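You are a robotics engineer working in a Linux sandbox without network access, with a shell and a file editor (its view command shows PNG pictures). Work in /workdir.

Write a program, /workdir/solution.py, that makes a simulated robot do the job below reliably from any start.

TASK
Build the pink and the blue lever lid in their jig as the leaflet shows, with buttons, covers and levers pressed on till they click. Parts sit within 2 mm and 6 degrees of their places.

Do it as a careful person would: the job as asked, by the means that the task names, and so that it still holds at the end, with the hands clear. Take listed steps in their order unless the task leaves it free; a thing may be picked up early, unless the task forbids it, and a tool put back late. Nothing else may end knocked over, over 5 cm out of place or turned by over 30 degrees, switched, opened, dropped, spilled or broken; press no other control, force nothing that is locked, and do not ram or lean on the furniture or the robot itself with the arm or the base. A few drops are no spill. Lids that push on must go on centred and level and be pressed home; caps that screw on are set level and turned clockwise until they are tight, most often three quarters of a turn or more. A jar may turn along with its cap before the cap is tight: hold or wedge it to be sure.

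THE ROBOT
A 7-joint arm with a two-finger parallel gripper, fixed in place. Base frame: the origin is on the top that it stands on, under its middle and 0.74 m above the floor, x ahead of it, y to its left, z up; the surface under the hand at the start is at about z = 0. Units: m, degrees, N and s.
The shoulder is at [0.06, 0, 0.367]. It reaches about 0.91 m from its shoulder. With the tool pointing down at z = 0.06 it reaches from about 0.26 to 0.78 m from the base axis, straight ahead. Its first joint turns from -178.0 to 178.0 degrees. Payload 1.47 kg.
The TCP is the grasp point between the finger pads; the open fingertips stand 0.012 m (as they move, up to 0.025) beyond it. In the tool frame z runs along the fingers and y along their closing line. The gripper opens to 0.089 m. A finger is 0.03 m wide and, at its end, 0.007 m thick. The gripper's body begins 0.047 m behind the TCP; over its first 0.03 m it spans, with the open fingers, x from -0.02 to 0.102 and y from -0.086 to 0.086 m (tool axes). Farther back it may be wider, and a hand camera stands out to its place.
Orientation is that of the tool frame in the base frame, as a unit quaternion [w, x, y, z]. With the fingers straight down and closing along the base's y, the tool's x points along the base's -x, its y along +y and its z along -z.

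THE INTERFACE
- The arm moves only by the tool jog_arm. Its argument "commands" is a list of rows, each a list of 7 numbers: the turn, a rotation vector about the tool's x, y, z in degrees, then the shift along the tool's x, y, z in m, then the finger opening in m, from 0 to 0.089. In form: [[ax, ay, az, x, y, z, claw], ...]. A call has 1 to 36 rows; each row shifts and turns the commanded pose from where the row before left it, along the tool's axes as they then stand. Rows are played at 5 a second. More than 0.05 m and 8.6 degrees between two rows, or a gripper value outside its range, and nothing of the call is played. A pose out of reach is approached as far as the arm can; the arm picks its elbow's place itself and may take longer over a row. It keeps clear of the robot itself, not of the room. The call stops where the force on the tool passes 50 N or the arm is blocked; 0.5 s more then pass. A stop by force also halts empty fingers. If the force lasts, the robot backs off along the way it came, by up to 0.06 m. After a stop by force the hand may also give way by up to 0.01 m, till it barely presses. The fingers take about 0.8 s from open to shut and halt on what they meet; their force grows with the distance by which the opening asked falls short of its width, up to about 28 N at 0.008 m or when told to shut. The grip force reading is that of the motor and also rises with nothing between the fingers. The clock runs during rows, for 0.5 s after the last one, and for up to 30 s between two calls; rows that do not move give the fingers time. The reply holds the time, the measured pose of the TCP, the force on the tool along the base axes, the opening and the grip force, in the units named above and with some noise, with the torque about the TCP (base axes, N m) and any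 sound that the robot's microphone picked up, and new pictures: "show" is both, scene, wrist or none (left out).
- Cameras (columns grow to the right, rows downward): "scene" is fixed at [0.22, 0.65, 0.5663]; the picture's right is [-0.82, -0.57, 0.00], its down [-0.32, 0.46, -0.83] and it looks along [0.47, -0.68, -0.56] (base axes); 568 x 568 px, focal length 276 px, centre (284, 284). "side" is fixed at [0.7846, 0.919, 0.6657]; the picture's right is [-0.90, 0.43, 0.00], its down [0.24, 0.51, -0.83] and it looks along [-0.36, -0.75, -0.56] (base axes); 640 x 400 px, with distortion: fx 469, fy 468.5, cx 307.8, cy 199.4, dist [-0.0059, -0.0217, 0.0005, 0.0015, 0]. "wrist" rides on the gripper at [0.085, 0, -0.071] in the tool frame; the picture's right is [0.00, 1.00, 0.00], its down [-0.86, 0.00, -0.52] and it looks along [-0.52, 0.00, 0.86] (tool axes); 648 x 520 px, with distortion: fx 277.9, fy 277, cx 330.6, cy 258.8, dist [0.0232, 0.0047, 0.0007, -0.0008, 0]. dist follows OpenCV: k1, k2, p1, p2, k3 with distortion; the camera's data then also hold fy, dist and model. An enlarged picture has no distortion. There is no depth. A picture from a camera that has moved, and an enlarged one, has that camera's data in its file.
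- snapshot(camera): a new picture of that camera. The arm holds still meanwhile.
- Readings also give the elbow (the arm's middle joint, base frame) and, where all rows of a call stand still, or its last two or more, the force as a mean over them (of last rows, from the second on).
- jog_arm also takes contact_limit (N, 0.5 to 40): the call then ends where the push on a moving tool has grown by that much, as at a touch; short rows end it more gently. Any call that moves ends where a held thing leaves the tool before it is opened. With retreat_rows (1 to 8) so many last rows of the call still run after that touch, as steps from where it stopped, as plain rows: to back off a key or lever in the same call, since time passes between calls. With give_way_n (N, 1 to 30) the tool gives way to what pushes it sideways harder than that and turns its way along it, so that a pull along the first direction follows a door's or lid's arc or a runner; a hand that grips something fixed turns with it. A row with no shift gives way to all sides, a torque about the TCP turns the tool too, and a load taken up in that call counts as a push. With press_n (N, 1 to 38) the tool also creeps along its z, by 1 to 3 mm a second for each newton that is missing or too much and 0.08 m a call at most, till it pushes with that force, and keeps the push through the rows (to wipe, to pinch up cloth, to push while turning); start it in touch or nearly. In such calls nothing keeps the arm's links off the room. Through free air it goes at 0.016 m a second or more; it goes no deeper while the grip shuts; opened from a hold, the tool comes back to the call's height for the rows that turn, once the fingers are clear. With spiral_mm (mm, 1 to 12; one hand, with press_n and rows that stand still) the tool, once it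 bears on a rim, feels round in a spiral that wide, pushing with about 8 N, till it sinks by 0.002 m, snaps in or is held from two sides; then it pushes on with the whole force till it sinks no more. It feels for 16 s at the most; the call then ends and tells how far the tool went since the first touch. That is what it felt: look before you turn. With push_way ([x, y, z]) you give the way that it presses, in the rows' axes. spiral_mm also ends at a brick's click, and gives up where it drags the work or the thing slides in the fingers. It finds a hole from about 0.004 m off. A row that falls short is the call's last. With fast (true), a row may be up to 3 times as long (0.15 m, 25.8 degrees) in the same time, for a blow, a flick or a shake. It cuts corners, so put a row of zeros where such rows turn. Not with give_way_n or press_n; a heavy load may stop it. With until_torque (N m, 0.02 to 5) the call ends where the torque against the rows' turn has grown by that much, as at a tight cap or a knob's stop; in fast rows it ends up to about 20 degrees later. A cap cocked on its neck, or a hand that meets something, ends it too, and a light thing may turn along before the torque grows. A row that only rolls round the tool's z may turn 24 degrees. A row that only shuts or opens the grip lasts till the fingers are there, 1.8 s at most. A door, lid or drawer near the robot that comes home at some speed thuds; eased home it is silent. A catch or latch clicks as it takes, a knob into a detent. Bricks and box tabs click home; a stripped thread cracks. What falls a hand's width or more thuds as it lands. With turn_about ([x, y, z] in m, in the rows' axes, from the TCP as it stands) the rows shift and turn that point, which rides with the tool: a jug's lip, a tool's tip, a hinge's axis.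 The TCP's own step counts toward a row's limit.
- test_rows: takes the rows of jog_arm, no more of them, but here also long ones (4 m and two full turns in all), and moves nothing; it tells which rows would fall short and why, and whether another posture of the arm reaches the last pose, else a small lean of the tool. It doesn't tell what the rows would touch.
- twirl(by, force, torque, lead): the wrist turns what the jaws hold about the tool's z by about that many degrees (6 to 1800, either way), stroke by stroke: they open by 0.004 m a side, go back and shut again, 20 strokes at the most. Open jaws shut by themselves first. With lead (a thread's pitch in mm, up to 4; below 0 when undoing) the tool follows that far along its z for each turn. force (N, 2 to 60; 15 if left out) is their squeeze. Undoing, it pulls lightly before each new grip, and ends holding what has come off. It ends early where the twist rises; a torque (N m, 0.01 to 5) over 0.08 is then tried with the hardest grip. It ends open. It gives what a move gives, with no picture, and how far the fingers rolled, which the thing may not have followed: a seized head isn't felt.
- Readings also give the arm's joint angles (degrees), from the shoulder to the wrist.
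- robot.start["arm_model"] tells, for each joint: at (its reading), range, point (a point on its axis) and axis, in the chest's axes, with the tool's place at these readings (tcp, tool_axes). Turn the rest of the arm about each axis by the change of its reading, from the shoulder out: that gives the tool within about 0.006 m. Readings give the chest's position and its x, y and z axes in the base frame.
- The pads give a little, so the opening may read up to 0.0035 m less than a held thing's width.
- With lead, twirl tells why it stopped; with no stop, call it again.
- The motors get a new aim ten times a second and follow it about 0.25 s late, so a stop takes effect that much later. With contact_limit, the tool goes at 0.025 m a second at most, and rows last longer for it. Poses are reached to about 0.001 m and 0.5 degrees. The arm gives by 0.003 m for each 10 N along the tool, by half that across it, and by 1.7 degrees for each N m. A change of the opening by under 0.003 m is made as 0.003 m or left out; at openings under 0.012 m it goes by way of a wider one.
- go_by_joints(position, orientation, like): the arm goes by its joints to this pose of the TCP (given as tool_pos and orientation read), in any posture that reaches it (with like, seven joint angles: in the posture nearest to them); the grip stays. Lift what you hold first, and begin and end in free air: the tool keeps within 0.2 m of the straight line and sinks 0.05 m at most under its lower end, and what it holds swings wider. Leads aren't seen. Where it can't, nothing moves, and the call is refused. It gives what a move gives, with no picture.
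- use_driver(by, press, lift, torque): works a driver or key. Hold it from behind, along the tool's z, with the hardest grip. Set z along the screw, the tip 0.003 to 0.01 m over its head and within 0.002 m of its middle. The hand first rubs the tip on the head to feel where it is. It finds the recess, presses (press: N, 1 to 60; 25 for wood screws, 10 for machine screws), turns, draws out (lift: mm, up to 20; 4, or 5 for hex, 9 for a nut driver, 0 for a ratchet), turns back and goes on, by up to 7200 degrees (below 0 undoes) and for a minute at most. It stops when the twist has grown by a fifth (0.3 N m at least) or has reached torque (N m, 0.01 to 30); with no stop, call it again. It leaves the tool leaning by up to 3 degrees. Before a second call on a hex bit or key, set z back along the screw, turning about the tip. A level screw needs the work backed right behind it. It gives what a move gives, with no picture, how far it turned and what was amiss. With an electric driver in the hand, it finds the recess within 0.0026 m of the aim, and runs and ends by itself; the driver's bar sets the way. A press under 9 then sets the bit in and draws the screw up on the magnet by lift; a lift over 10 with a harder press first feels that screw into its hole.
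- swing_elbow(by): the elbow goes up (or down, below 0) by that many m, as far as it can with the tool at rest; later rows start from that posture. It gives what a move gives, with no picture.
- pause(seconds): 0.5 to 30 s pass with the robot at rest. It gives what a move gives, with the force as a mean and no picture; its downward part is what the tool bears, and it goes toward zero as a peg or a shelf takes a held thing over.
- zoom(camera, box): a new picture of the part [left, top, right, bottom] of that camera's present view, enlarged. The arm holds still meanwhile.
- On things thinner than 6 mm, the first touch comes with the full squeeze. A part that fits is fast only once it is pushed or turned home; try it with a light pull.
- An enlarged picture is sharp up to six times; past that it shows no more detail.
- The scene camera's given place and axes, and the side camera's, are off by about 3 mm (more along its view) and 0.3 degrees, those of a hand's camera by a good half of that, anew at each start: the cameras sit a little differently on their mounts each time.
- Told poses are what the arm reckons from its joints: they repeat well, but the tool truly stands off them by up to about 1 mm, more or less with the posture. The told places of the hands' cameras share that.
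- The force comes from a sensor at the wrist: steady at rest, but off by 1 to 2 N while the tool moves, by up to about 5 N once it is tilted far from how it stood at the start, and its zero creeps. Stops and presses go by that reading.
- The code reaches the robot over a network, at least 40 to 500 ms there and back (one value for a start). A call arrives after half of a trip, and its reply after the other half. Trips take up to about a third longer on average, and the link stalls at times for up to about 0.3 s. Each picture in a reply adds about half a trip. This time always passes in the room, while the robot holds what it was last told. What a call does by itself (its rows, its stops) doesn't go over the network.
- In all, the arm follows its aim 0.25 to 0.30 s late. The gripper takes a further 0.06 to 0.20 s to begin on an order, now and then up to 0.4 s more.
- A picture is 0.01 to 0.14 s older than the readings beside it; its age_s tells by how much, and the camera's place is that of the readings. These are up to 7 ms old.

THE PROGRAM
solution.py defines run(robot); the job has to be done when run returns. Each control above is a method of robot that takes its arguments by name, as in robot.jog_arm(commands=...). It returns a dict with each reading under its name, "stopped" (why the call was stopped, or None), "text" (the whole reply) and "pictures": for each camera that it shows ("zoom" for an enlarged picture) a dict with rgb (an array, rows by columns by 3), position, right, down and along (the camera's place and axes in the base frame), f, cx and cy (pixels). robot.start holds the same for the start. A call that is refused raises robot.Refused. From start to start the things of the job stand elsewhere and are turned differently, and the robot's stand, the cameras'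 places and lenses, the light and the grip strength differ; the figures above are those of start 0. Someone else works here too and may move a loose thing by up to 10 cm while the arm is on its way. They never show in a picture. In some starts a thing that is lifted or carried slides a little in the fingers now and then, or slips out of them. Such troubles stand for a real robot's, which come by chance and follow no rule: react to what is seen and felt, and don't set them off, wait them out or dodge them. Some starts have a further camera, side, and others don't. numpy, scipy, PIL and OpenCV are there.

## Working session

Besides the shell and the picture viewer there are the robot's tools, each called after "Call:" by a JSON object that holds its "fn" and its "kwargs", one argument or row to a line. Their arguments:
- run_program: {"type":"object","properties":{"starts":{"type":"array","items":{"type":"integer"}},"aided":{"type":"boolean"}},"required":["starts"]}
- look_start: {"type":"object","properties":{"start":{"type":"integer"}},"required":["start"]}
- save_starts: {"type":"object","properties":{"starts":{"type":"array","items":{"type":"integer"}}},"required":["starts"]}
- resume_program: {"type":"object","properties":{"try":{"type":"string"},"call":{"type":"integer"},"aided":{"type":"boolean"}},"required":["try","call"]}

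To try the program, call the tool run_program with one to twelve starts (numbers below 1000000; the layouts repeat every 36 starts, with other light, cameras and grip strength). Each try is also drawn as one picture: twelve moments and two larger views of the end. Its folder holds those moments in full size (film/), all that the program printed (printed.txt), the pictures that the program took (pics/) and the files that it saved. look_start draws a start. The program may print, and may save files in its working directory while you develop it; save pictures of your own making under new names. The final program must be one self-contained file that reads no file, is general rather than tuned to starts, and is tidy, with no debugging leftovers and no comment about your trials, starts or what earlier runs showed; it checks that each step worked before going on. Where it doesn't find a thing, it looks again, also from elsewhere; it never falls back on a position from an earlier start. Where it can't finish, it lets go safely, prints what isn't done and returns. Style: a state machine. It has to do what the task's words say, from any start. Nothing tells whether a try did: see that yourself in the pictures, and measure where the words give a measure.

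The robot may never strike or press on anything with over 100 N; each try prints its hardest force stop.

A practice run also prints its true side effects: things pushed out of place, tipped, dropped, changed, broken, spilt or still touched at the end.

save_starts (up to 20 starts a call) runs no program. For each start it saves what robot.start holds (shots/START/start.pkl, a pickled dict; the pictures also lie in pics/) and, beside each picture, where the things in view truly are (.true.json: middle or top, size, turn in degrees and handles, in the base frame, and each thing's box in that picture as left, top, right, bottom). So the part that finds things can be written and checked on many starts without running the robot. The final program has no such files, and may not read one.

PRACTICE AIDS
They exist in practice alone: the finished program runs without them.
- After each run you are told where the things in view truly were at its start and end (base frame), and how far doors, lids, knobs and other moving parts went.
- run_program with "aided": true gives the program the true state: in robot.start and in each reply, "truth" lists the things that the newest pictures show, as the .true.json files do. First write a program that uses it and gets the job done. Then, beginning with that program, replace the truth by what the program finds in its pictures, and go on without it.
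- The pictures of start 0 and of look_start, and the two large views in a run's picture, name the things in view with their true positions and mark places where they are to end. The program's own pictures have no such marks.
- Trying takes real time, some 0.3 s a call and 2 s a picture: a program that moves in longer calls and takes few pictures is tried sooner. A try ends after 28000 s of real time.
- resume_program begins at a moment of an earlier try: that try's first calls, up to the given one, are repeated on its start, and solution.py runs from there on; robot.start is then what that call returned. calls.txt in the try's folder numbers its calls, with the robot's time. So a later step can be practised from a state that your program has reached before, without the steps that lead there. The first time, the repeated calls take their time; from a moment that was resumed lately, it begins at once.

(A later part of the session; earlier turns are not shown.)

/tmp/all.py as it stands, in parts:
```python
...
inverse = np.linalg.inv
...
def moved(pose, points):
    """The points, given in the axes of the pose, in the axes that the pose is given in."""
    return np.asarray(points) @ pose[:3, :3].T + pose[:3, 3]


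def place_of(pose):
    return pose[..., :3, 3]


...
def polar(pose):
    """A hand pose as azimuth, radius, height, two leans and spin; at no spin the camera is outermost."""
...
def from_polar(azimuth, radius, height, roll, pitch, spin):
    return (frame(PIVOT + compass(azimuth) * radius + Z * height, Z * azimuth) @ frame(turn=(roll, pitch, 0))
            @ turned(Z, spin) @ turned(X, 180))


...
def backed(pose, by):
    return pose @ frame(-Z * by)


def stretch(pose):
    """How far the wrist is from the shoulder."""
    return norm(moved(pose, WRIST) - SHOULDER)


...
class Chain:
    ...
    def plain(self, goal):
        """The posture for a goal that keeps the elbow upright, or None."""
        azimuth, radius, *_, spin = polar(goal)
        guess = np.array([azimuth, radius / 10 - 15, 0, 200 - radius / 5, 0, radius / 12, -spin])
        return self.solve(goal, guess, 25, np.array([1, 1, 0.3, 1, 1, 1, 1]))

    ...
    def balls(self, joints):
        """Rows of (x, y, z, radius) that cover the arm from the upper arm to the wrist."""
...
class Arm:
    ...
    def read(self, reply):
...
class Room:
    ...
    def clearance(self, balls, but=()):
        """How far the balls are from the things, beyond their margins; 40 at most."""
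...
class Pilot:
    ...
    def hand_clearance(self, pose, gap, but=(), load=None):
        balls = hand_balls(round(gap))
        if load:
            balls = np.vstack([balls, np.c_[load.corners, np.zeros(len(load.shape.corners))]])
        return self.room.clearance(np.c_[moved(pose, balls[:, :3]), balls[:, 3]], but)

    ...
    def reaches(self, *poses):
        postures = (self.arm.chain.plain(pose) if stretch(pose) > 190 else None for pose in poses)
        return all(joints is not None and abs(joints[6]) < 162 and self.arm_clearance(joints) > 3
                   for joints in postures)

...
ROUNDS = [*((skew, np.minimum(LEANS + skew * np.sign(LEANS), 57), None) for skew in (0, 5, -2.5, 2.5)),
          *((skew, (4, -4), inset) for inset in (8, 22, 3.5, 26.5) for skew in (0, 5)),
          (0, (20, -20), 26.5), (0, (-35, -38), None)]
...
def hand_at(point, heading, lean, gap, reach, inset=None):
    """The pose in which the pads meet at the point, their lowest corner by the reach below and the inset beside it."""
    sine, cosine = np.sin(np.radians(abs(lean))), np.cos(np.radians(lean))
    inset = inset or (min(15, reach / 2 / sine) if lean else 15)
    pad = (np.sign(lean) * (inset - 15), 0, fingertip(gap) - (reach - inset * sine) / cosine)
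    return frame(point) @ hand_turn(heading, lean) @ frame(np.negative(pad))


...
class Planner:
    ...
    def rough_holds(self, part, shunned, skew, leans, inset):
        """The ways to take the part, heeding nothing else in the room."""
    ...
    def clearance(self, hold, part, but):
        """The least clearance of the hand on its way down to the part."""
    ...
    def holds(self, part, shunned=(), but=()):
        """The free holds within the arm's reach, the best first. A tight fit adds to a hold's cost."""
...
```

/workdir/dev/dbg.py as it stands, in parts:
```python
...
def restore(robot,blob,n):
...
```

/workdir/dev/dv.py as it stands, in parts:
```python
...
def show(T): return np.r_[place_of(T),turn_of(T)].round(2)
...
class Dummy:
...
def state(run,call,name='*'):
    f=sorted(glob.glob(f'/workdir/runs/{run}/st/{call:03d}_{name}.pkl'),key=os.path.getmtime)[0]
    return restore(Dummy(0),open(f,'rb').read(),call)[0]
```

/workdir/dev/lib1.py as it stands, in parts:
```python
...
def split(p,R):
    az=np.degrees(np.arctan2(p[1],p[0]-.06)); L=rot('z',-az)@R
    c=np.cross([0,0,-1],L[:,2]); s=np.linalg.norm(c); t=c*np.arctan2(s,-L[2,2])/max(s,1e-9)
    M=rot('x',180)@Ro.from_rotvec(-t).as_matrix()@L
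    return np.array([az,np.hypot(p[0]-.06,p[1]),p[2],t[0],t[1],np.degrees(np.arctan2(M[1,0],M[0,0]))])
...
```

Call:
{"fn": "run_program", "kwargs": {
  "starts": [192,183,186,189,181,188,193,172,176,167,171,156]
}}

```text
start 192: the program ran to its end; ended at 682 s after 456 calls; force stops 0; side effects: none; picture: runs/095_start192/film.png
truly, at the start (base frame, m): lid valve middle [0.533, 0.128, 0.023], turned -149.0 degrees; valve seal middle [0.599, 0.345, 0.006], turned 2.0 degrees; lid stopper middle [0.497, 0.278, 0.012], turned -169.0 degrees; valve spring middle [0.685, 0.421, 0.008], turned 162.0 degrees; lid valve middle [0.464, 0.101, 0.023], turned 146.0 degrees; valve seal middle [0.303, 0.016, 0.006], turned -135.0 degrees; lid stopper middle [0.362, -0.047, 0.012], turned -136.0 degrees; valve spring middle [0.195, -0.007, 0.008], turned 6.0 degrees; valve button middle [0.607, 0.161, 0.006], turned 146.0 degrees; lid cover middle [0.366, 0.336, 0.014], turned 171.0 degrees; lid lever middle [0.747, 0.372, 0.005], turned 43.0 degrees; valve button middle [0.45, -0.008, 0.006], turned 23.0 degrees; lid cover middle [0.331, -0.117, 0.014], turned -43.0 degrees; lid lever middle [0.264, -0.248, 0.005], turned 69.0 degrees; leaflet middle [0.523, -0.142, 0.133], turned -137.0 degrees
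truly, at the end (base frame, m): lid valve middle [0.332, 0.1, 0.035], turned -151.0 degrees; valve seal middle [0.332, 0.099, 0.022], turned -13.0 degrees; lid stopper middle [0.409, 0.176, 0.032], turned -178.0 degrees; valve spring middle [0.332, 0.099, 0.041], turned 161.0 degrees; lid valve middle [0.409, 0.176, 0.035], turned 160.0 degrees; valve seal middle [0.409, 0.176, 0.022], turned -111.0 degrees; lid stopper middle [0.332, 0.1, 0.032], turned -114.0 degrees; valve spring middle [0.41, 0.176, 0.041], turned 22.0 degrees; valve button middle [0.332, 0.1, 0.056], turned 144.0 degrees; lid cover middle [0.411, 0.175, 0.052], turned -46.0 degrees; lid lever middle [0.396, 0.19, 0.063], turned -46.0 degrees; valve button middle [0.409, 0.176, 0.056], turned 48.0 degrees; lid cover middle [0.333, 0.098, 0.052], turned -44.0 degrees; lid lever middle [0.317, 0.113, 0.063], turned -44.0 degrees; leaflet middle [0.523, -0.142, 0.133], turned -137.0 degrees
Both lids are built.

start 183: the program ran to its end; ended at 698 s after 388 calls; force stops 0; side effects: none; picture: runs/095_start183/film.png
truly, at the start (base frame, m): lid valve middle [0.654, 0.371, 0.023], turned -8.0 degrees; valve seal middle [0.522, 0.195, 0.006], turned 137.0 degrees; lid stopper middle [0.564, 0.04, 0.012], turned 2.0 degrees; valve spring middle [0.622, 0.14, 0.008], turned -156.0 degrees; lid valve middle [0.509, -0.031, 0.023], turned 104.0 degrees; valve seal middle [0.438, -0.169, 0.006], turned 13.0 degrees; lid stopper middle [0.374, -0.123, 0.012], turned -46.0 degrees; valve spring middle [0.279, 0.043, 0.008], turned -74.0 degrees; valve button middle [0.845, 0.064, 0.006], turned 88.0 degrees; lid cover middle [0.558, 0.307, 0.014], turned -76.0 degrees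; lid lever middle [0.734, 0.212, 0.005], turned -3.0 degrees; valve button middle [0.341, -0.414, 0.006], turned -177.0 degrees; lid cover middle [0.381, -0.253, 0.014], turned -109.0 degrees; lid lever middle [0.343, -0.347, 0.005], turned 150.0 degrees; leaflet middle [0.679, -0.141, 0.133], turned -136.0 degrees
truly, at the end (base frame, m): lid valve middle [0.368, -0.007, 0.035], turned -39.0 degrees; valve seal middle [0.445, 0.07, 0.022], turned 126.0 degrees; lid stopper middle [0.446, 0.071, 0.032], turned 7.0 degrees; valve spring middle [0.367, -0.007, 0.041], turned -175.0 degrees; lid valve middle [0.445, 0.071, 0.035], turned 112.0 degrees; valve seal middle [0.368, -0.007, 0.022], turned 41.0 degrees; lid stopper middle [0.368, -0.007, 0.032], turned -31.0 degrees; valve spring middle [0.445, 0.07, 0.041], turned -76.0 degrees; valve button middle [0.845, 0.064, 0.006], turned 88.0 degrees; lid cover middle [0.558, 0.307, 0.014], turned -76.0 degrees; lid lever middle [0.734, 0.212, 0.005], turned -3.0 degrees; valve button middle [0.445, 0.071, 0.056], turned -112.0 degrees; lid cover middle [0.381, -0.253, 0.014], turned -109.0 degrees; lid lever middle [0.343, -0.347, 0.005], turned 150.0 degrees; leaflet middle [0.679, -0.141, 0.133], turned -136.0 degrees
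button of the blue lid: the hand cannot get at it
button of the blue lid: the hand cannot get at it
button of the blue lid: the hand cannot get at it
button of the blue lid: the hand cannot get at it
button of the blue lid: the hand cannot get at it
button of the blue lid: the hand cannot get at it
button of the blue lid: the hand cannot get at it
Not done: button of the blue lid, cover of the pink lid, cover of the blue lid, lever of the pink lid, lever of the blue lid

start 186: the program ran to its end; ended at 768 s after 454 calls; force stops 0; side effects: none; picture: runs/095_start186/film.png
truly, at the start (base frame, m): lid valve middle [0.579, 0.233, 0.023], turned -22.0 degrees; valve seal middle [0.436, 0.236, 0.006], turned -145.0 degrees; lid stopper middle [0.522, 0.026, 0.012], turned -147.0 degrees; valve spring middle [0.579, 0.159, 0.008], turned -153.0 degrees; lid valve middle [0.314, -0.232, 0.023], turned -59.0 degrees; valve seal middle [0.239, -0.059, 0.006], turned -128.0 degrees; lid stopper middle [0.377, -0.321, 0.012], turned -161.0 degrees; valve spring middle [0.356, -0.168, 0.008], turned -123.0 degrees; valve button middle [0.734, 0.11, 0.006], turned -35.0 degrees; lid cover middle [0.484, 0.35, 0.014], turned -76.0 degrees; lid lever middle [0.695, 0.256, 0.005], turned 108.0 degrees; valve button middle [0.38, -0.131, 0.006], turned 77.0 degrees; lid cover middle [0.43, -0.045, 0.014], turned 110.0 degrees; lid lever middle [0.272, -0.198, 0.006], turned -139.0 degrees
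truly, at the end (base frame, m): lid valve middle [0.41, 0.107, 0.035], turned -25.0 degrees; valve seal middle [0.409, 0.106, 0.022], turned -160.0 degrees; lid stopper middle [0.409, 0.107, 0.032], turned -134.0 degrees; valve spring middle [0.409, 0.107, 0.041], turned -160.0 degrees; lid valve middle [0.332, 0.029, 0.035], turned -9.0 degrees; valve seal middle [0.332, 0.029, 0.022], turned -102.0 degrees; lid stopper middle [0.333, 0.029, 0.032], turned -109.0 degrees; valve spring middle [0.333, 0.029, 0.041], turned -93.0 degrees; valve button middle [0.332, 0.029, 0.056], turned -38.0 degrees; lid cover middle [0.411, 0.105, 0.052], turned -45.0 degrees; lid lever middle [0.395, 0.12, 0.063], turned -45.0 degrees; valve button middle [0.41, 0.107, 0.056], turned 108.0 degrees; lid cover middle [0.334, 0.027, 0.052], turned -45.0 degrees; lid lever middle [0.319, 0.043, 0.063], turned -45.0 degrees; leaflet middle [0.604, -0.105, 0.133], turned -135.0 degrees
Both lids are built.

start 189: the program ran to its end; ended at 658 s after 424 calls; force stops 0; side effects: none; picture: runs/095_start189/film.png
truly, at the start (base frame, m): lid valve middle [0.676, 0.349, 0.023], turned -96.0 degrees; valve seal middle [0.716, 0.218, 0.006], turned 79.0 degrees; lid stopper middle [0.525, 0.32, 0.012], turned 41.0 degrees; valve spring middle [0.571, -0.041, 0.008], turned -177.0 degrees; lid valve middle [0.386, -0.227, 0.023], turned 110.0 degrees; valve seal middle [0.477, -0.017, 0.006], turned -46.0 degrees; lid stopper middle [0.555, 0.024, 0.012], turned 149.0 degrees; valve spring middle [0.366, -0.325, 0.008], turned 2.0 degrees; valve button middle [0.522, 0.203, 0.006], turned 103.0 degrees; lid cover middle [0.632, 0.107, 0.014], turned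 7.0 degrees; lid lever middle [0.771, 0.076, 0.005], turned -69.0 degrees; valve button middle [0.379, -0.166, 0.006], turned -106.0 degrees; lid cover middle [0.405, -0.091, 0.014], turned 141.0 degrees; lid lever middle [0.255, -0.314, 0.005], turned -147.0 degrees
truly, at the end (base frame, m): lid valve middle [0.368, -0.007, 0.035], turned -121.0 degrees; valve seal middle [0.368, -0.006, 0.022], turned 64.0 degrees; lid stopper middle [0.445, 0.071, 0.032], turned 17.0 degrees; valve spring middle [0.445, 0.071, 0.041], turned -168.0 degrees; lid valve middle [0.445, 0.071, 0.035], turned 154.0 degrees; valve seal middle [0.445, 0.071, 0.022], turned -32.0 degrees; lid stopper middle [0.368, -0.007, 0.032], turned 140.0 degrees; valve spring middle [0.368, -0.007, 0.041], turned 38.0 degrees; valve button middle [0.368, -0.007, 0.056], turned 78.0 degrees; lid cover middle [0.446, 0.069, 0.052], turned -45.0 degrees; lid lever middle [0.431, 0.085, 0.063], turned -45.0 degrees; valve button middle [0.445, 0.071, 0.056], turned -70.0 degrees; lid cover middle [0.369, -0.008, 0.052], turned -44.0 degrees; lid lever middle [0.354, 0.007, 0.063], turned -45.0 degrees; leaflet middle [0.603, -0.215, 0.133], turned -135.0 degrees
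Both lids are built.

start 181: the program ran to its end; ended at 705 s after 473 calls; force stops 0; side effects: none; picture: runs/095_start181/film.png
truly, at the start (base frame, m): lid valve middle [0.403, 0.577, 0.023], turned 159.0 degrees; valve seal middle [0.423, 0.427, 0.006], turned 51.0 degrees; lid stopper middle [0.341, 0.461, 0.012], turned -25.0 degrees; valve spring middle [0.442, 0.711, 0.008], turned -91.0 degrees; lid valve middle [0.339, 0.203, 0.023], turned 123.0 degrees; valve seal middle [0.347, 0.013, 0.006], turned -146.0 degrees; lid stopper middle [0.43, 0.247, 0.012], turned 110.0 degrees; valve spring middle [0.412, 0.328, 0.008], turned -145.0 degrees; valve button middle [0.32, 0.601, 0.006], turned -166.0 degrees; lid cover middle [0.141, 0.633, 0.014], turned 80.0 degrees; lid lever middle [0.238, 0.539, 0.005], turned 115.0 degrees; valve button middle [0.556, -0.01, 0.006], turned 137.0 degrees; lid cover middle [0.254, 0.075, 0.014], turned 21.0 degrees; lid lever middle [0.444, 0.035, 0.008], turned -83.0 degrees; leaflet middle [0.578, 0.398, 0.133], turned -90.0 degrees
truly, at the end (base frame, m): lid valve middle [0.264, 0.305, 0.035], turned 156.0 degrees; valve seal middle [0.264, 0.305, 0.022], turned 54.0 degrees; lid stopper middle [0.264, 0.415, 0.032], turned -14.0 degrees; valve spring middle [0.264, 0.306, 0.041], turned -180.0 degrees; lid valve middle [0.265, 0.415, 0.035], turned 156.0 degrees; valve seal middle [0.264, 0.415, 0.022], turned -84.0 degrees; lid stopper middle [0.264, 0.306, 0.032], turned 135.0 degrees; valve spring middle [0.265, 0.415, 0.041], turned -137.0 degrees; valve button middle [0.265, 0.415, 0.056], turned -165.0 degrees; lid cover middle [0.266, 0.415, 0.052], turned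 1.0 degrees; lid lever middle [0.245, 0.415, 0.063], turned 1.0 degrees; valve button middle [0.264, 0.305, 0.056], turned -166.0 degrees; lid cover middle [0.266, 0.306, 0.052], turned 0.0 degrees; lid lever middle [0.245, 0.306, 0.063], turned 0.0 degrees; leaflet middle [0.578, 0.398, 0.133], turned -90.0 degrees
seal of the pink lid: the fingers did not close on it
seal of the pink lid: it is no longer where it was
Both lids are built.

start 188: the program ran to its end; ended at 642 s after 461 calls; force stops 0; side effects: none; picture: runs/095_start188/film.png
truly, at the start (base frame, m): lid valve middle [0.358, 0.602, 0.023], turned -167.0 degrees; valve seal middle [0.425, 0.696, 0.006], turned 65.0 degrees; lid stopper middle [0.521, 0.515, 0.012], turned 168.0 degrees; valve spring middle [0.459, 0.496, 0.008], turned -137.0 degrees; lid valve middle [0.282, 0.004, 0.023], turned 82.0 degrees; valve seal middle [0.383, 0.266, 0.006], turned -24.0 degrees; lid stopper middle [0.411, 0.177, 0.012], turned 158.0 degrees; valve spring middle [0.353, 0.13, 0.008], turned -167.0 degrees; valve button middle [0.224, 0.46, 0.006], turned 103.0 degrees; lid cover middle [0.269, 0.599, 0.014], turned 142.0 degrees; lid lever middle [0.365, 0.453, 0.005], turned -167.0 degrees; valve button middle [0.424, 0.07, 0.006], turned -15.0 degrees; lid cover middle [0.521, -0.116, 0.014], turned -105.0 degrees; lid lever middle [0.309, 0.085, 0.005], turned -165.0 degrees; leaflet middle [0.572, 0.233, 0.133], turned -90.0 degrees
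truly, at the end (base frame, m): lid valve middle [0.264, 0.205, 0.035], turned 178.0 degrees; valve seal middle [0.264, 0.206, 0.022], turned 138.0 degrees; lid stopper middle [0.264, 0.315, 0.032], turned 179.0 degrees; valve spring middle [0.264, 0.206, 0.041], turned -159.0 degrees; lid valve middle [0.264, 0.315, 0.035], turned 135.0 degrees; valve seal middle [0.264, 0.315, 0.022], turned -12.0 degrees; lid stopper middle [0.264, 0.206, 0.032], turned 178.0 degrees; valve spring middle [0.264, 0.315, 0.041], turned -140.0 degrees; valve button middle [0.264, 0.315, 0.056], turned 91.0 degrees; lid cover middle [0.266, 0.315, 0.052], turned 0.0 degrees; lid lever middle [0.244, 0.315, 0.063], turned 0.0 degrees; valve button middle [0.264, 0.205, 0.056], turned 13.0 degrees; lid cover middle [0.266, 0.206, 0.052], turned 0.0 degrees; lid lever middle [0.245, 0.206, 0.063], turned 0.0 degrees; leaflet middle [0.572, 0.233, 0.133], turned -90.0 degrees
Both lids are built.

start 193: the program ran to its end; ended at 713 s after 481 calls; force stops 0; side effects: none; picture: runs/095_start193/film.png
truly, at the start (base frame, m): lid valve middle [0.496, 0.485, 0.023], turned 79.0 degrees; valve seal middle [0.665, 0.521, 0.006], turned -154.0 degrees; lid stopper middle [0.434, 0.182, 0.012], turned -28.0 degrees; valve spring middle [0.592, 0.45, 0.008], turned -115.0 degrees; lid valve middle [0.249, 0.1, 0.023], turned 145.0 degrees; valve seal middle [0.177, 0.025, 0.006], turned -157.0 degrees; lid stopper middle [0.34, 0.07, 0.012], turned 32.0 degrees; valve spring middle [0.182, 0.227, 0.008], turned 66.0 degrees; valve button middle [0.483, 0.229, 0.006], turned -44.0 degrees; lid cover middle [0.568, 0.266, 0.014], turned 41.0 degrees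; lid lever middle [0.717, 0.32, 0.005], turned 9.0 degrees; valve button middle [0.375, 0.127, 0.006], turned -5.0 degrees; lid cover middle [0.262, 0.001, 0.014], turned -44.0 degrees; lid lever middle [0.292, -0.085, 0.005], turned 70.0 degrees
truly, at the end (base frame, m): lid valve middle [0.297, 0.205, 0.035], turned 70.0 degrees; valve seal middle [0.297, 0.206, 0.022], turned 133.0 degrees; lid stopper middle [0.375, 0.283, 0.032], turned -14.0 degrees; valve spring middle [0.297, 0.204, 0.041], turned -117.0 degrees; lid valve middle [0.375, 0.283, 0.035], turned 157.0 degrees; valve seal middle [0.375, 0.283, 0.022], turned 130.0 degrees; lid stopper middle [0.296, 0.205, 0.032], turned 56.0 degrees; valve spring middle [0.374, 0.283, 0.041], turned 63.0 degrees; valve button middle [0.297, 0.205, 0.056], turned -30.0 degrees; lid cover middle [0.376, 0.281, 0.052], turned -46.0 degrees; lid lever middle [0.361, 0.297, 0.063], turned -46.0 degrees; valve button middle [0.375, 0.283, 0.056], turned 10.0 degrees; lid cover middle [0.298, 0.204, 0.052], turned -45.0 degrees; lid lever middle [0.282, 0.219, 0.063], turned -44.0 degrees; leaflet middle [0.568, 0.053, 0.133], turned -133.0 degrees
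Both lids are built.

start 172: the program ran to its end; ended at 658 s after 480 calls; force stops 0; side effects: none; picture: runs/095_start172/film.png
truly, at the start (base frame, m): lid valve middle [0.602, 0.258, 0.023], turned 46.0 degrees; valve seal middle [0.598, 0.144, 0.006], turned 113.0 degrees; lid stopper middle [0.556, 0.201, 0.012], turned -138.0 degrees; valve spring middle [0.674, 0.337, 0.008], turned -130.0 degrees; lid valve middle [0.269, -0.058, 0.023], turned -47.0 degrees; valve seal middle [0.158, -0.06, 0.006], turned -134.0 degrees; lid stopper middle [0.373, -0.098, 0.012], turned -105.0 degrees; valve spring middle [0.262, 0.074, 0.008], turned -44.0 degrees; valve button middle [0.595, 0.419, 0.006], turned 11.0 degrees; lid cover middle [0.441, 0.293, 0.014], turned -171.0 degrees; lid lever middle [0.5, 0.111, 0.005], turned -126.0 degrees; valve button middle [0.227, -0.32, 0.006], turned 153.0 degrees; lid cover middle [0.452, -0.02, 0.014], turned 108.0 degrees; lid lever middle [0.3, -0.191, 0.005], turned 98.0 degrees; leaflet middle [0.603, -0.13, 0.133], turned -135.0 degrees
truly, at the end (base frame, m): lid valve middle [0.332, 0.028, 0.035], turned 35.0 degrees; valve seal middle [0.41, 0.106, 0.022], turned 119.0 degrees; lid stopper middle [0.41, 0.107, 0.032], turned -147.0 degrees; valve spring middle [0.332, 0.028, 0.041], turned -148.0 degrees; lid valve middle [0.41, 0.107, 0.035], turned -23.0 degrees; valve seal middle [0.332, 0.028, 0.022], turned 137.0 degrees; lid stopper middle [0.332, 0.029, 0.032], turned -81.0 degrees; valve spring middle [0.41, 0.106, 0.041], turned -37.0 degrees; valve button middle [0.332, 0.028, 0.056], turned -23.0 degrees; lid cover middle [0.411, 0.105, 0.052], turned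 -45.0 degrees; lid lever middle [0.396, 0.12, 0.063], turned -45.0 degrees; valve button middle [0.41, 0.107, 0.056], turned -132.0 degrees; lid cover middle [0.333, 0.027, 0.052], turned -45.0 degrees; lid lever middle [0.318, 0.042, 0.063], turned -44.0 degrees; leaflet middle [0.603, -0.13, 0.133], turned -135.0 degrees
Both lids are built.

start 176: the program ran to its end; ended at 776 s after 523 calls; force stops 0; side effects: none; picture: runs/095_start176/film.png
truly, at the start (base frame, m): lid valve middle [0.54, 0.195, 0.023], turned -44.0 degrees; valve seal middle [0.516, 0.348, 0.006], turned -11.0 degrees; lid stopper middle [0.625, 0.507, 0.012], turned -84.0 degrees; valve spring middle [0.584, 0.247, 0.008], turned 135.0 degrees; lid valve middle [0.348, -0.151, 0.023], turned 121.0 degrees; valve seal middle [0.154, -0.084, 0.006], turned -54.0 degrees; lid stopper middle [0.271, -0.036, 0.012], turned -123.0 degrees; valve spring middle [0.377, -0.002, 0.008], turned -48.0 degrees; valve button middle [0.591, 0.305, 0.006], turned 18.0 degrees; lid cover middle [0.463, 0.13, 0.014], turned -152.0 degrees; lid lever middle [0.737, 0.404, 0.005], turned 121.0 degrees; valve button middle [0.423, 0.009, 0.006], turned 67.0 degrees; lid cover middle [0.207, 0.109, 0.014], turned -176.0 degrees; lid lever middle [0.382, 0.139, 0.005], turned -144.0 degrees; leaflet middle [0.595, -0.002, 0.133], turned -133.0 degrees
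truly, at the end (base frame, m): lid valve middle [0.41, 0.248, 0.035], turned -23.0 degrees; valve seal middle [0.41, 0.248, 0.022], turned -15.0 degrees; lid stopper middle [0.409, 0.248, 0.032], turned -90.0 degrees; valve spring middle [0.332, 0.17, 0.041], turned 135.0 degrees; lid valve middle [0.332, 0.17, 0.035], turned -173.0 degrees; valve seal middle [0.332, 0.171, 0.022], turned -119.0 degrees; lid stopper middle [0.332, 0.171, 0.032], turned -90.0 degrees; valve spring middle [0.41, 0.248, 0.041], turned 19.0 degrees; valve button middle [0.332, 0.17, 0.056], turned 21.0 degrees; lid cover middle [0.411, 0.247, 0.052], turned -47.0 degrees; lid lever middle [0.396, 0.262, 0.063], turned -47.0 degrees; valve button middle [0.41, 0.248, 0.056], turned 103.0 degrees; lid cover middle [0.333, 0.169, 0.052], turned -45.0 degrees; lid lever middle [0.318, 0.185, 0.063], turned -46.0 degrees; leaflet middle [0.595, -0.002, 0.133], turned -133.0 degrees
valve of the blue lid: the fingers did not close on it
valve of the blue lid: it is no longer where it was
Both lids are built.

start 167: the program ran to its end; ended at 1168 s after 606 calls; force stops 0; side effects: none; picture: runs/095_start167/film.png
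truly, at the start (base frame, m): lid valve middle [0.505, 0.128, 0.023], turned 26.0 degrees; valve seal middle [0.416, 0.317, 0.006], turned 9.0 degrees; lid stopper middle [0.414, 0.197, 0.012], turned -63.0 degrees; valve spring middle [0.594, 0.085, 0.008], turned -151.0 degrees; lid valve middle [0.3, -0.065, 0.023], turned -110.0 degrees; valve seal middle [0.286, -0.156, 0.006], turned -88.0 degrees; lid stopper middle [0.385, -0.038, 0.012], turned -59.0 degrees; valve spring middle [0.243, -0.099, 0.008], turned 173.0 degrees; valve button middle [0.632, 0.227, 0.006], turned -70.0 degrees; lid cover middle [0.449, 0.018, 0.014], turned -132.0 degrees; lid lever middle [0.361, 0.025, 0.005], turned -127.0 degrees; valve button middle [0.21, -0.375, 0.006], turned 122.0 degrees; lid cover middle [0.184, -0.196, 0.014], turned 69.0 degrees; lid lever middle [0.169, -0.11, 0.005], turned -121.0 degrees; leaflet middle [0.492, -0.172, 0.133], turned -136.0 degrees
truly, at the end (base frame, m): lid valve middle [0.226, -0.008, 0.035], turned -63.0 degrees; valve seal middle [0.226, -0.008, 0.022], turned -37.0 degrees; lid stopper middle [0.305, 0.071, 0.032], turned -80.0 degrees; valve spring middle [0.226, -0.008, 0.041], turned 169.0 degrees; lid valve middle [0.305, 0.071, 0.035], turned -74.0 degrees; valve seal middle [0.304, 0.071, 0.022], turned -34.0 degrees; lid stopper middle [0.227, -0.008, 0.032], turned -104.0 degrees; valve spring middle [0.305, 0.071, 0.041], turned -140.0 degrees; valve button middle [0.226, -0.008, 0.056], turned -90.0 degrees; lid cover middle [0.306, 0.07, 0.052], turned -45.0 degrees; lid lever middle [0.291, 0.085, 0.063], turned -45.0 degrees; valve button middle [0.305, 0.071, 0.056], turned -150.0 degrees; lid cover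 middle [0.228, -0.009, 0.052], turned -45.0 degrees; lid lever middle [0.213, 0.006, 0.063], turned -45.0 degrees; leaflet middle [0.492, -0.172, 0.133], turned -136.0 degrees
stopper of the blue lid: the fingers did not close on it
stopper of the blue lid: it is no longer where it was
Both lids are built.

start 171: the program ran to its end; ended at 762 s after 493 calls; force stops 0; side effects: none; picture: runs/095_start171/film.png
truly, at the start (base frame, m): lid valve middle [0.432, -0.284, 0.023], turned 20.0 degrees; valve seal middle [0.328, 0.094, 0.006], turned 121.0 degrees; lid stopper middle [0.231, -0.05, 0.012], turned -4.0 degrees; valve spring middle [0.368, 0.163, 0.008], turned 0.0 degrees; lid valve middle [0.378, -0.222, 0.023], turned 21.0 degrees; valve seal middle [0.305, -0.392, 0.006], turned 107.0 degrees; lid stopper middle [0.222, -0.398, 0.012], turned -169.0 degrees; valve spring middle [0.431, -0.18, 0.008], turned 172.0 degrees; valve button middle [0.397, -0.046, 0.006], turned 18.0 degrees; lid cover middle [0.17, 0.13, 0.014], turned 40.0 degrees; lid lever middle [0.336, -0.057, 0.005], turned 24.0 degrees; valve button middle [0.379, -0.392, 0.006], turned -52.0 degrees; lid cover middle [0.311, -0.47, 0.014], turned -86.0 degrees; lid lever middle [0.445, -0.597, 0.005], turned 124.0 degrees; leaflet middle [0.579, -0.24, 0.133], turned -90.0 degrees
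truly, at the end (base frame, m): lid valve middle [0.264, -0.295, 0.035], turned 2.0 degrees; valve seal middle [0.264, -0.295, 0.022], turned 57.0 degrees; lid stopper middle [0.264, -0.185, 0.032], turned -23.0 degrees; lid valve middle [0.265, -0.185, 0.035], turned 16.0 degrees; valve seal middle [0.265, -0.185, 0.022], turned 127.0 degrees; lid stopper middle [0.264, -0.295, 0.032], turned -158.0 degrees; valve spring middle [0.264, -0.185, 0.041], turned 147.0 degrees; valve button middle [0.264, -0.295, 0.056], turned -12.0 degrees; lid cover middle [0.266, -0.185, 0.052], turned 1.0 degrees; lid lever middle [0.245, -0.186, 0.063], turned 1.0 degrees; valve button middle [0.265, -0.185, 0.056], turned -41.0 degrees; lid cover middle [0.266, -0.294, 0.052], turned 1.0 degrees; lid lever middle [0.244, -0.295, 0.063], turned 1.0 degrees; leaflet middle [0.579, -0.24, 0.133], turned -90.0 degrees
button of the blue lid: the fingers did not close on it
button of the blue lid: it is no longer where it was
Both lids are built.

start 156: the program ran to its end; ended at 962 s after 587 calls; force stops 0; side effects: none; picture: runs/095_start156/film.png
truly, at the start (base frame, m): lid valve middle [0.533, 0.128, 0.023], turned -149.0 degrees; valve seal middle [0.599, 0.345, 0.006], turned 2.0 degrees; lid stopper middle [0.497, 0.278, 0.012], turned -169.0 degrees; valve spring middle [0.685, 0.421, 0.008], turned 162.0 degrees; lid valve middle [0.464, 0.101, 0.023], turned 146.0 degrees; valve seal middle [0.303, 0.016, 0.006], turned -135.0 degrees; lid stopper middle [0.362, -0.047, 0.012], turned -136.0 degrees; valve spring middle [0.195, -0.007, 0.008], turned 6.0 degrees; valve button middle [0.607, 0.161, 0.006], turned 146.0 degrees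; lid cover middle [0.366, 0.336, 0.014], turned 171.0 degrees; lid lever middle [0.747, 0.372, 0.005], turned 43.0 degrees; valve button middle [0.45, -0.008, 0.006], turned 23.0 degrees; lid cover middle [0.331, -0.117, 0.014], turned -43.0 degrees; lid lever middle [0.264, -0.248, 0.005], turned 69.0 degrees; leaflet middle [0.523, -0.142, 0.133], turned -137.0 degrees
truly, at the end (base frame, m): lid valve middle [0.332, 0.099, 0.035], turned -152.0 degrees; valve seal middle [0.331, 0.099, 0.022], turned -16.0 degrees; lid stopper middle [0.409, 0.177, 0.032], turned -177.0 degrees; valve spring middle [0.332, 0.099, 0.041], turned 149.0 degrees; lid valve middle [0.41, 0.177, 0.035], turned 157.0 degrees; valve seal middle [0.409, 0.177, 0.022], turned -113.0 degrees; lid stopper middle [0.331, 0.099, 0.032], turned -116.0 degrees; valve spring middle [0.41, 0.177, 0.041], turned 103.0 degrees; valve button middle [0.332, 0.099, 0.056], turned 148.0 degrees; lid cover middle [0.411, 0.175, 0.052], turned -47.0 degrees; lid lever middle [0.396, 0.191, 0.063], turned -47.0 degrees; valve button middle [0.41, 0.177, 0.056], turned 46.0 degrees; lid cover middle [0.333, 0.098, 0.052], turned -47.0 degrees; lid lever middle [0.318, 0.114, 0.063], turned -47.0 degrees; leaflet middle [0.523, -0.142, 0.133], turned -137.0 degrees
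lever of the pink lid: a move ended early (the held thing left the tool; the commanded pose is now the measured one)
lever of the blue lid: it did not click
Both lids are built.
```

```bash
cd /workdir/dev; grep -n "^jig\|^leaflet\|TROUBLE\|STATE .* button blue" ../runs/095_start183/log.txt | cut -c1-200 | head -30; grep -n "button red \[ *8[0-9][0-9]" ../runs/095_start183/log.txt | cut -c1-250 | head -6; for r in ../runs/*_start{3,39,75,111,147,183}; do [ -f $r/log.txt ] && { echo $r; grep "^plan button \[ *8[0-9][0-9]" $r/log.txt | tail -1 | cut -c1-200; }; done
```

```text
3:leaflet [ 675.  -140.1    0.     0.     0.    44. ] 0.6295729765727868
25:jig [406.3  32.2   0.    0.    0.   45. ] 0.538983192583729 0.5131208 [ 2.2  0.2  1.4 -0.   0.1  0. ]
479:STATE choose button blue 526 s call 258
480:STATE inspect button blue 527 s call 258
487:STATE choose button blue 531 s call 262
488:TROUBLE the hand cannot get at it 
489:STATE recover button blue 533 s call 262
491:STATE choose button blue 534 s call 263
496:STATE inspect button blue 537 s call 265
501:STATE choose button blue 540 s call 267
502:TROUBLE the hand cannot get at it 
503:STATE recover button blue 541 s call 267
505:STATE search_jig button blue 543 s call 268
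521:STATE choose button blue 559 s call 278
539:STATE inspect button blue 579 s call 289
544:STATE choose button blue 582 s call 291
545:TROUBLE the hand cannot get at it 
546:STATE recover button blue 585 s call 291
548:STATE search_jig button blue 586 s call 292
564:STATE choose button blue 600 s call 302
582:STATE inspect button blue 619 s call 313
587:STATE choose button blue 621 s call 315
588:TROUBLE the hand cannot get at it 
589:STATE recover button blue 622 s call 315
591:STATE search_jig button blue 623 s call 316
607:STATE choose button blue 637 s call 326
625:STATE inspect button blue 656 s call 337
630:STATE choose button blue 658 s call 339
631:TROUBLE the hand cannot get at it 
632:STATE recover button blue 659 s call 339
44:  seen button red [843.4  64.6   0.    0.    0.    0. ] (213, 0.91, 1.0, 0.65) w3.8; doubts
486:  seen button red [843.9  64.9   0.    0.    0.    0. ] (225, 0.89, 1.0, 0.67) w4.0; doubts
495:  seen rest black [719.  144.4   0.    0.    0.  135. ] (1719, 0.91, 1.0, 0.48) w1.9; button red [844.2  64.7   0.    0.    0.    0. ] (236, 0.94, 1.0, 0.67) w1.7; doubts
500:  seen button red [843.9  64.9   0.    0.    0.    0. ] (225, 0.89, 1.0, 0.64) w4.0; doubts
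538:  seen rest black [719.  144.5   0.    0.    0.  -45. ] (1726, 0.91, 1.0, 0.49) w1.9; button red [844.4  64.9   0.    0.    0.    0. ] (235, 0.93, 1.0, 0.65) w1.7; doubts
543:  seen button red [844.1  65.1   0.    0.    0.    0. ] (225, 0.9, 1.0, 0.67) w4.0; doubts
../runs/016_start3
../runs/018_start3
../runs/023_start3
plan button [845.2  63.3   0.    0.    0.    0. ] [  5.2 781.7  29.6 -41.7 -31.8 -52.7] open 28 cost 21.7 False
../runs/031_start3
../runs/032_start3
plan button [844.9  63.4   0.    0.    0.    0. ] [  5.2 781.5  29.6 -41.8 -31.8 -52.7] open 28 cost 21.6 False
../runs/074_start3
plan button [845.1  63.6   0.    0.    0.    0. ] [  5.  783.1  32.7 -34.5 -28.9 -50. ] open 21 cost 37.4 False
../runs/036_start39
plan button [844.8  64.2   0.    0.    0.    0. ] [  5.2 781.5  29.6 -41.8 -31.8 -52.7] open 28 cost 20.8 False
../runs/058_start75
plan button [845.1  64.4   0.    0.    0.    0. ] [  5.3 781.8  29.6 -41.8 -31.8 -52.8] open 28 cost 21.7 False
../runs/064_start111
plan button [845.1  64.3   0.    0.    0.    0. ] [  5.2 781.7  29.6 -41.8 -31.8 -52.7] open 28 cost 20.2 False
../runs/083_start147
plan button [844.5  63.9   0.    0.    0.    0. ] [  5.2 781.1  29.6 -41.8 -31.8 -52.7] open 21 cost 24.0 False
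../runs/091_start183
plan button [843.7  65.6   0.    0.    0.    0. ] [  5.4 780.5  29.6 -41.8 -31.7 -52.9] open 28 cost 20.5 False
../runs/095_start183
```

```bash
cd /workdir/dev; cat > t92.py <<'EOF'
from dv import *
for run,call in (('095_start183',262),):
    j=state(run,call,'choose')
    part=[t for t in j.room.loose if t.name=='button'][0]
    print('leaflet',show(j.scout.leaflet.pose),j.scout.leaflet.margin,'part',show(part.pose))
    print('in leaflet',moved(inverse(j.scout.leaflet.pose),part.middle),'in jig',moved(inverse(j.jig.pose),part.middle))
    print([(t.name,place_of(t.pose).round(),t.margin) for t in j.room.loose])
    pose=from_polar(5.4,780.5,29.6,-41.8,-31.7,-52.9)
    print('stretch',stretch(pose),'reaches',j.pilot.reaches(pose,backed(pose,60)))
    allt=j.room.fixed+j.room.loose
    for t in allt:
        but=[x for x in allt if x is not t]
        c=min(j.pilot.hand_clearance(backed(pose,b),21,but) for b in (0,20,40,60))
        a=min(j.room.clearance(j.arm.chain.balls(j.arm.chain.plain(backed(pose,b))),but) for b in (0,60))
        if min(c,a)<39: print(t.name,'hand %.1f arm %.1f'%(c,a))
    print(next(j.planner.holds(part),None))
EOF
python3 t92.py; for r in 091_start183 083_start147 064_start111 058_start75; do python3 - <<EOF
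from dv import *
f=sorted(glob.glob('/workdir/runs/$r/st/*_choose.pkl'))
for k in (0,8,9):
    j=restore(Dummy(0),open(f[k],'rb').read(),0)[0]
    print('$r',show(j.scout.leaflet.pose),j.scout.leaflet.margin)
EOF
done
```

```text
leaflet [ 676.8 -141.5    0.     0.     0.    44. ] 2.5 part [843.9  64.9   0.    0.    0.    0. ]
in leaflet [263.5  32.4   5.5] in jig [ 332.3 -286.4    5.5]
[('rest', array([718., 145.,  -0.]), 1.5), ('lever', array([734., 211.,   0.]), 1.5), ('cover', array([557., 310.,  -0.]), 1.5), ('cover', array([ 382., -251.,   -0.]), 1.5), ('rest', array([ 295., -280.,    0.]), 1.5), ('lever', array([ 344., -346.,    3.]), 1.5), ('button', array([844.,  65.,   0.]), 1.5)]
stretch 705.500502832552 reaches True
table hand 2.5 arm 40.0
stand hand 40.0 arm -136.9
leaflet hand 7.3 arm 40.0
rest hand 0.4 arm 40.0
lever hand 16.8 arm 40.0
button hand 1.2 arm 40.0
None
091_start183 [ 679.1 -137.5    0.     0.     0.    44.2] 2.5
091_start183 [ 679.1 -137.5    0.     0.     0.    44.2] 2.5
091_start183 [ 679.1 -137.5    0.     0.     0.    44.2] 2.5
083_start147 [ 679.1 -137.3    0.     0.     0.    44. ] 2.5
083_start147 [ 675.3 -141.3    0.     0.     0.    44.1] 2.5
083_start147 [ 675.3 -141.3    0.     0.     0.    44.1] 2.5
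064_start111 [ 679.4 -139.4    0.     0.     0.    44.2] 2.5
064_start111 [ 676.1 -140.9    0.     0.     0.    44.2] 2.5
064_start111 [ 676.1 -140.9    0.     0.     0.    44.2] 2.5
058_start75 [ 678.8 -141.6    0.     0.     0.    44. ] 2.5
058_start75 [ 676.5 -142.1    0.     0.     0.    43.9] 2.5
058_start75 [ 676.5 -142.1    0.     0.     0.    43.9] 2.5
```

```bash
cd /workdir/dev; cat > t93.py <<'EOF'
from dv import *
j=state('095_start183',262,'choose')
part=[t for t in j.room.loose if t.name=='button'][0]
print([(t.name,show(t.pose)) for t in j.room.loose if t.name=='rest'])
allt=[t for t in j.room.fixed+j.room.loose if t is not part and t.name!='table']
def who(pose,gap):
    out=[]
    for t in allt:
        but=[x for x in j.room.fixed+j.room.loose if x is not t]
        c=min(j.pilot.hand_clearance(backed(pose,b),gap,but) for b in (0,20,40,60))
        if c<10: out.append('%s %.1f'%(t.name,c))
    return out
rows=[]
for h,lean in product(np.arange(0,360,2.5),(-35,-28,28,34,40,45,50,53,56,57,60)):
    for rise in (0,2):
        reach=3
        T=hand_at(moved(part.pose,5.5*Z)+Z*rise,h,lean,14,reach)
        if stretch(T)>740: continue
        c=min(j.pilot.hand_clearance(backed(T,b),21,[j.room.table,part]) for b in (0,20,40,60))
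        if c>-3: rows.append((round(c,1),h,lean,rise,round(stretch(T)),j.pilot.reaches(T,backed(T,60)),who(T,21),round(j.pilot.hand_clearance(T,21,[x for x in j.room.fixed+j.room.loose if x.name!='table']),1)))
for r in sorted(rows,key=lambda r:-r[0])[:50]: print(r)
print('--- planner rounds')
for skew,leans,inset in ROUNDS:
    rough=list(j.planner.rough_holds(part,(),skew,leans,inset))
    cs=[(j.planner.clearance(h,part,()),h) for h in rough]
    if cs:
        c,h=max(cs,key=lambda p:p[0]); print(skew,leans,inset,len(rough),'%.1f'%c,polar(h.pose).round(1),h.opening,who(h.pose,h.opening))
EOF
time python3 t93.py
```

```text
[('rest', array([718.3, 144.7,  -0. ,   0. ,   0. , -45.1])), ('rest', array([ 295.5, -280. ,    0. ,    0. ,    0. ,  -45. ]))]
(np.float64(12.0), np.float64(212.5), 50, 0, 738, False, [], np.float64(2.5))
(np.float64(12.0), np.float64(212.5), 50, 2, 737, False, [], np.float64(4.5))
(np.float64(11.1), np.float64(212.5), 53, 0, 738, False, [], np.float64(2.5))
(np.float64(11.1), np.float64(212.5), 53, 2, 738, False, [], np.float64(4.5))
(np.float64(10.8), np.float64(212.5), 56, 2, 739, False, [], np.float64(4.5))
(np.float64(10.8), np.float64(215.0), 53, 2, 730, False, [], np.float64(4.5))
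(np.float64(10.6), np.float64(215.0), 50, 0, 730, False, [], np.float64(2.5))
(np.float64(10.6), np.float64(215.0), 50, 2, 729, False, [], np.float64(4.5))
(np.float64(10.3), np.float64(212.5), 45, 2, 738, False, [], np.float64(4.5))
(np.float64(10.1), np.float64(212.5), 56, 0, 740, False, [], np.float64(2.5))
(np.float64(9.9), np.float64(212.5), 57, 2, 740, False, ['lever 9.9'], np.float64(4.5))
(np.float64(9.7), np.float64(217.5), 53, 2, 721, False, ['leaflet 10.0', 'rest 9.7'], np.float64(4.5))
(np.float64(9.3), np.float64(212.5), 45, 0, 738, False, ['leaflet 9.3'], np.float64(2.5))
(np.float64(9.0), np.float64(217.5), 50, 0, 722, False, ['leaflet 9.0'], np.float64(2.5))
(np.float64(9.0), np.float64(217.5), 50, 2, 721, False, ['leaflet 9.0'], np.float64(4.5))
(np.float64(8.8), np.float64(215.0), 53, 0, 730, False, ['rest 8.8'], np.float64(2.5))
(np.float64(8.8), np.float64(217.5), 53, 0, 722, False, ['leaflet 9.7', 'rest 8.8'], np.float64(2.5))
(np.float64(8.3), np.float64(215.0), 45, 2, 730, False, ['leaflet 8.3'], np.float64(4.5))
(np.float64(7.3), np.float64(215.0), 45, 0, 731, False, ['leaflet 7.3'], np.float64(2.5))
(np.float64(6.2), np.float64(217.5), 45, 2, 723, False, ['leaflet 6.2'], np.float64(4.5))
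(np.float64(5.9), np.float64(212.5), 40, 2, 739, False, ['leaflet 5.9'], np.float64(4.5))
(np.float64(5.6), np.float64(215.0), 57, 0, 731, False, ['rest 5.6', 'lever 8.3'], np.float64(2.5))
(np.float64(5.6), np.float64(215.0), 57, 2, 731, False, ['rest 5.6', 'lever 8.7'], np.float64(4.5))
(np.float64(5.5), np.float64(215.0), 56, 0, 731, False, ['rest 5.5', 'lever 9.2'], np.float64(2.5))
(np.float64(5.5), np.float64(215.0), 56, 2, 730, False, ['rest 5.5'], np.float64(4.5))
(np.float64(5.5), np.float64(215.0), 60, 2, 732, False, ['rest 5.5', 'lever 7.9'], np.float64(0.9))
(np.float64(5.2), np.float64(217.5), 45, 0, 723, False, ['leaflet 5.2'], np.float64(2.5))
(np.float64(5.2), np.float64(220.0), 53, 0, 713, False, ['leaflet 8.3', 'rest 5.2'], np.float64(2.5))
(np.float64(5.2), np.float64(220.0), 53, 2, 713, False, ['leaflet 8.8', 'rest 5.2'], np.float64(4.5))
(np.float64(5.1), np.float64(220.0), 50, 0, 714, False, ['leaflet 7.1', 'rest 5.1'], np.float64(2.5))
(np.float64(5.1), np.float64(220.0), 50, 2, 713, False, ['leaflet 7.4', 'rest 5.1'], np.float64(4.5))
(np.float64(5.0), np.float64(212.5), 40, 0, 740, False, ['leaflet 5.0'], np.float64(2.5))
(np.float64(4.9), np.float64(215.0), 60, 0, 733, False, ['rest 4.9', 'lever 7.4'], np.float64(-1.1))
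(np.float64(4.2), np.float64(217.5), 56, 2, 722, False, ['rest 4.2'], np.float64(4.5))
(np.float64(4.2), np.float64(220.0), 56, 2, 713, False, ['leaflet 8.9', 'rest 4.2', 'lever 9.7'], np.float64(4.5))
(np.float64(4.1), np.float64(220.0), 45, 2, 716, False, ['leaflet 4.1'], np.float64(4.5))
(np.float64(3.9), np.float64(215.0), 40, 2, 732, False, ['leaflet 3.9'], np.float64(4.5))
(np.float64(3.9), np.float64(222.5), 50, 2, 706, True, ['leaflet 5.9', 'rest 3.9'], np.float64(4.5))
(np.float64(3.7), np.float64(225.0), 50, 2, 698, True, ['leaflet 3.7', 'rest 3.9'], np.float64(4.5))
(np.float64(3.1), np.float64(220.0), 45, 0, 716, False, ['leaflet 3.1'], np.float64(2.5))
(np.float64(2.9), np.float64(215.0), 40, 0, 733, False, ['leaflet 2.9'], np.float64(2.5))
(np.float64(2.2), np.float64(217.5), 56, 0, 722, False, ['rest 2.2'], np.float64(2.5))
(np.float64(2.2), np.float64(220.0), 56, 0, 714, False, ['leaflet 8.9', 'rest 2.2', 'lever 7.7'], np.float64(2.5))
(np.float64(2.0), np.float64(217.5), 57, 2, 722, False, ['rest 2.0'], np.float64(4.5))
(np.float64(2.0), np.float64(220.0), 57, 2, 713, False, ['leaflet 9.0', 'rest 2.0', 'lever 7.4'], np.float64(4.5))
(np.float64(1.9), np.float64(222.5), 45, 2, 709, True, ['leaflet 1.9'], np.float64(4.5))
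(np.float64(1.9), np.float64(222.5), 50, 0, 706, True, ['leaflet 5.0', 'rest 1.9'], np.float64(2.5))
(np.float64(1.9), np.float64(225.0), 50, 0, 699, True, ['leaflet 2.7', 'rest 1.9'], np.float64(2.5))
(np.float64(1.8), np.float64(217.5), 40, 2, 726, False, ['leaflet 1.8'], np.float64(4.5))
(np.float64(1.4), np.float64(227.5), 50, 2, 691, True, ['leaflet 1.4', 'rest 3.9'], np.float64(4.5))
--- planner rounds
0 [  0  14 -14  28 -28  40  50  56] None 168 5.1 [  5.3 781.4  30.  -41.1 -28.5 -55.3] 21 ['leaflet 7.1', 'rest 5.1']
5 [  0  19 -19  33 -33  45  55  57] None 195 -0.3 [  5.1 782.   32.7 -34.5 -28.9 -50.1] 21 ['leaflet -0.3']
-2.5 [  0.   11.5 -11.5  25.5 -25.5  37.5  47.5  53.5] None 157 9.7 [  5.4 781.1  31.4 -45.3 -28.5 -57.9] 21 ['rest 9.7']
2.5 [  0.   16.5 -16.5  30.5 -30.5  42.5  52.5  57. ] None 159 -0.3 [  5.4 779.6  30.7 -45.5 -34.4 -52.9] 21 ['leaflet 7.7', 'rest -0.3', 'lever 9.3']
0 (-35, -38) None 63 -2.5 [  5.  784.1  33.4 -31.1 -21.8 125. ] 21 ['leaflet -2.3', 'rest 0.8']
real	0m6.981s
user	0m7.169s
sys	0m0.016s
```

```bash
cd /workdir/dev; cat > t94.py <<'EOF'
from dv import *
import multiprocessing as mp
runs={}
for r in sorted(glob.glob('/workdir/runs/*_start*')):
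    n=int(r.split('start')[1]); k=int(os.path.basename(r)[:3])
    if k>=58 and os.path.exists(r+'/printed.txt') and 'Both lids' in open(r+'/printed.txt').read() and glob.glob(r+'/st/000_*'): runs[n%36]=r
def work(lay):
    r=runs[lay]; out=[]
    for f in sorted(glob.glob(r+'/st/*_grasp.pkl')):
        try: j=restore(Dummy(0),open(f,'rb').read(),0)[0]
        except Exception as e: out.append(f'{lay} ERR {e}'); break
        used=j.planner.clearance(j.hold,j.part,())
        if used>=3: continue
        best=used;n=0
        for h in j.planner.holds(j.part):
            n+=1; best=max(best,j.planner.clearance(h,j.part,()))
            if best>=4: break
        if best<4: out.append('%d %s %s %s used %.1f best %.1f n %d'%(lay,os.path.basename(r),j.part.name,place_of(j.part.pose).round(),used,best,n))
    return out
print(len(runs))
with mp.Pool(2) as p:
    for o in p.imap(work,sorted(runs)):
        for l in o: print(l,flush=True)
EOF
time OMP_NUM_THREADS=1 timeout 560 python3 t94.py
```

```text
36
0 091_start180 cover [764. 223.   0.] used 0.6 best 2.0 n 6
3 091_start183 button [844.  66.   0.] used 1.3 best 1.3 n 6
7 083_start151 button [189. -51.   0.] used 1.6 best 3.2 n 10
10 063_start118 spring [161.  12.  -0.] used 1.8 best 1.8 n 2
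29 077_start137 button [242. -23.   0.] used 0.1 best 3.9 n 160
29 077_start137 button [232. -24.   7.] used 2.7 best 3.5 n 42
29 077_start137 lever [210.  -5.   2.] used 1.4 best 1.4 n 3
32 095_start176 lever [382. 138.   3.] used 1.1 best 2.2 n 16
real	7m4.323s
user	13m51.582s
sys	0m0.354s
```

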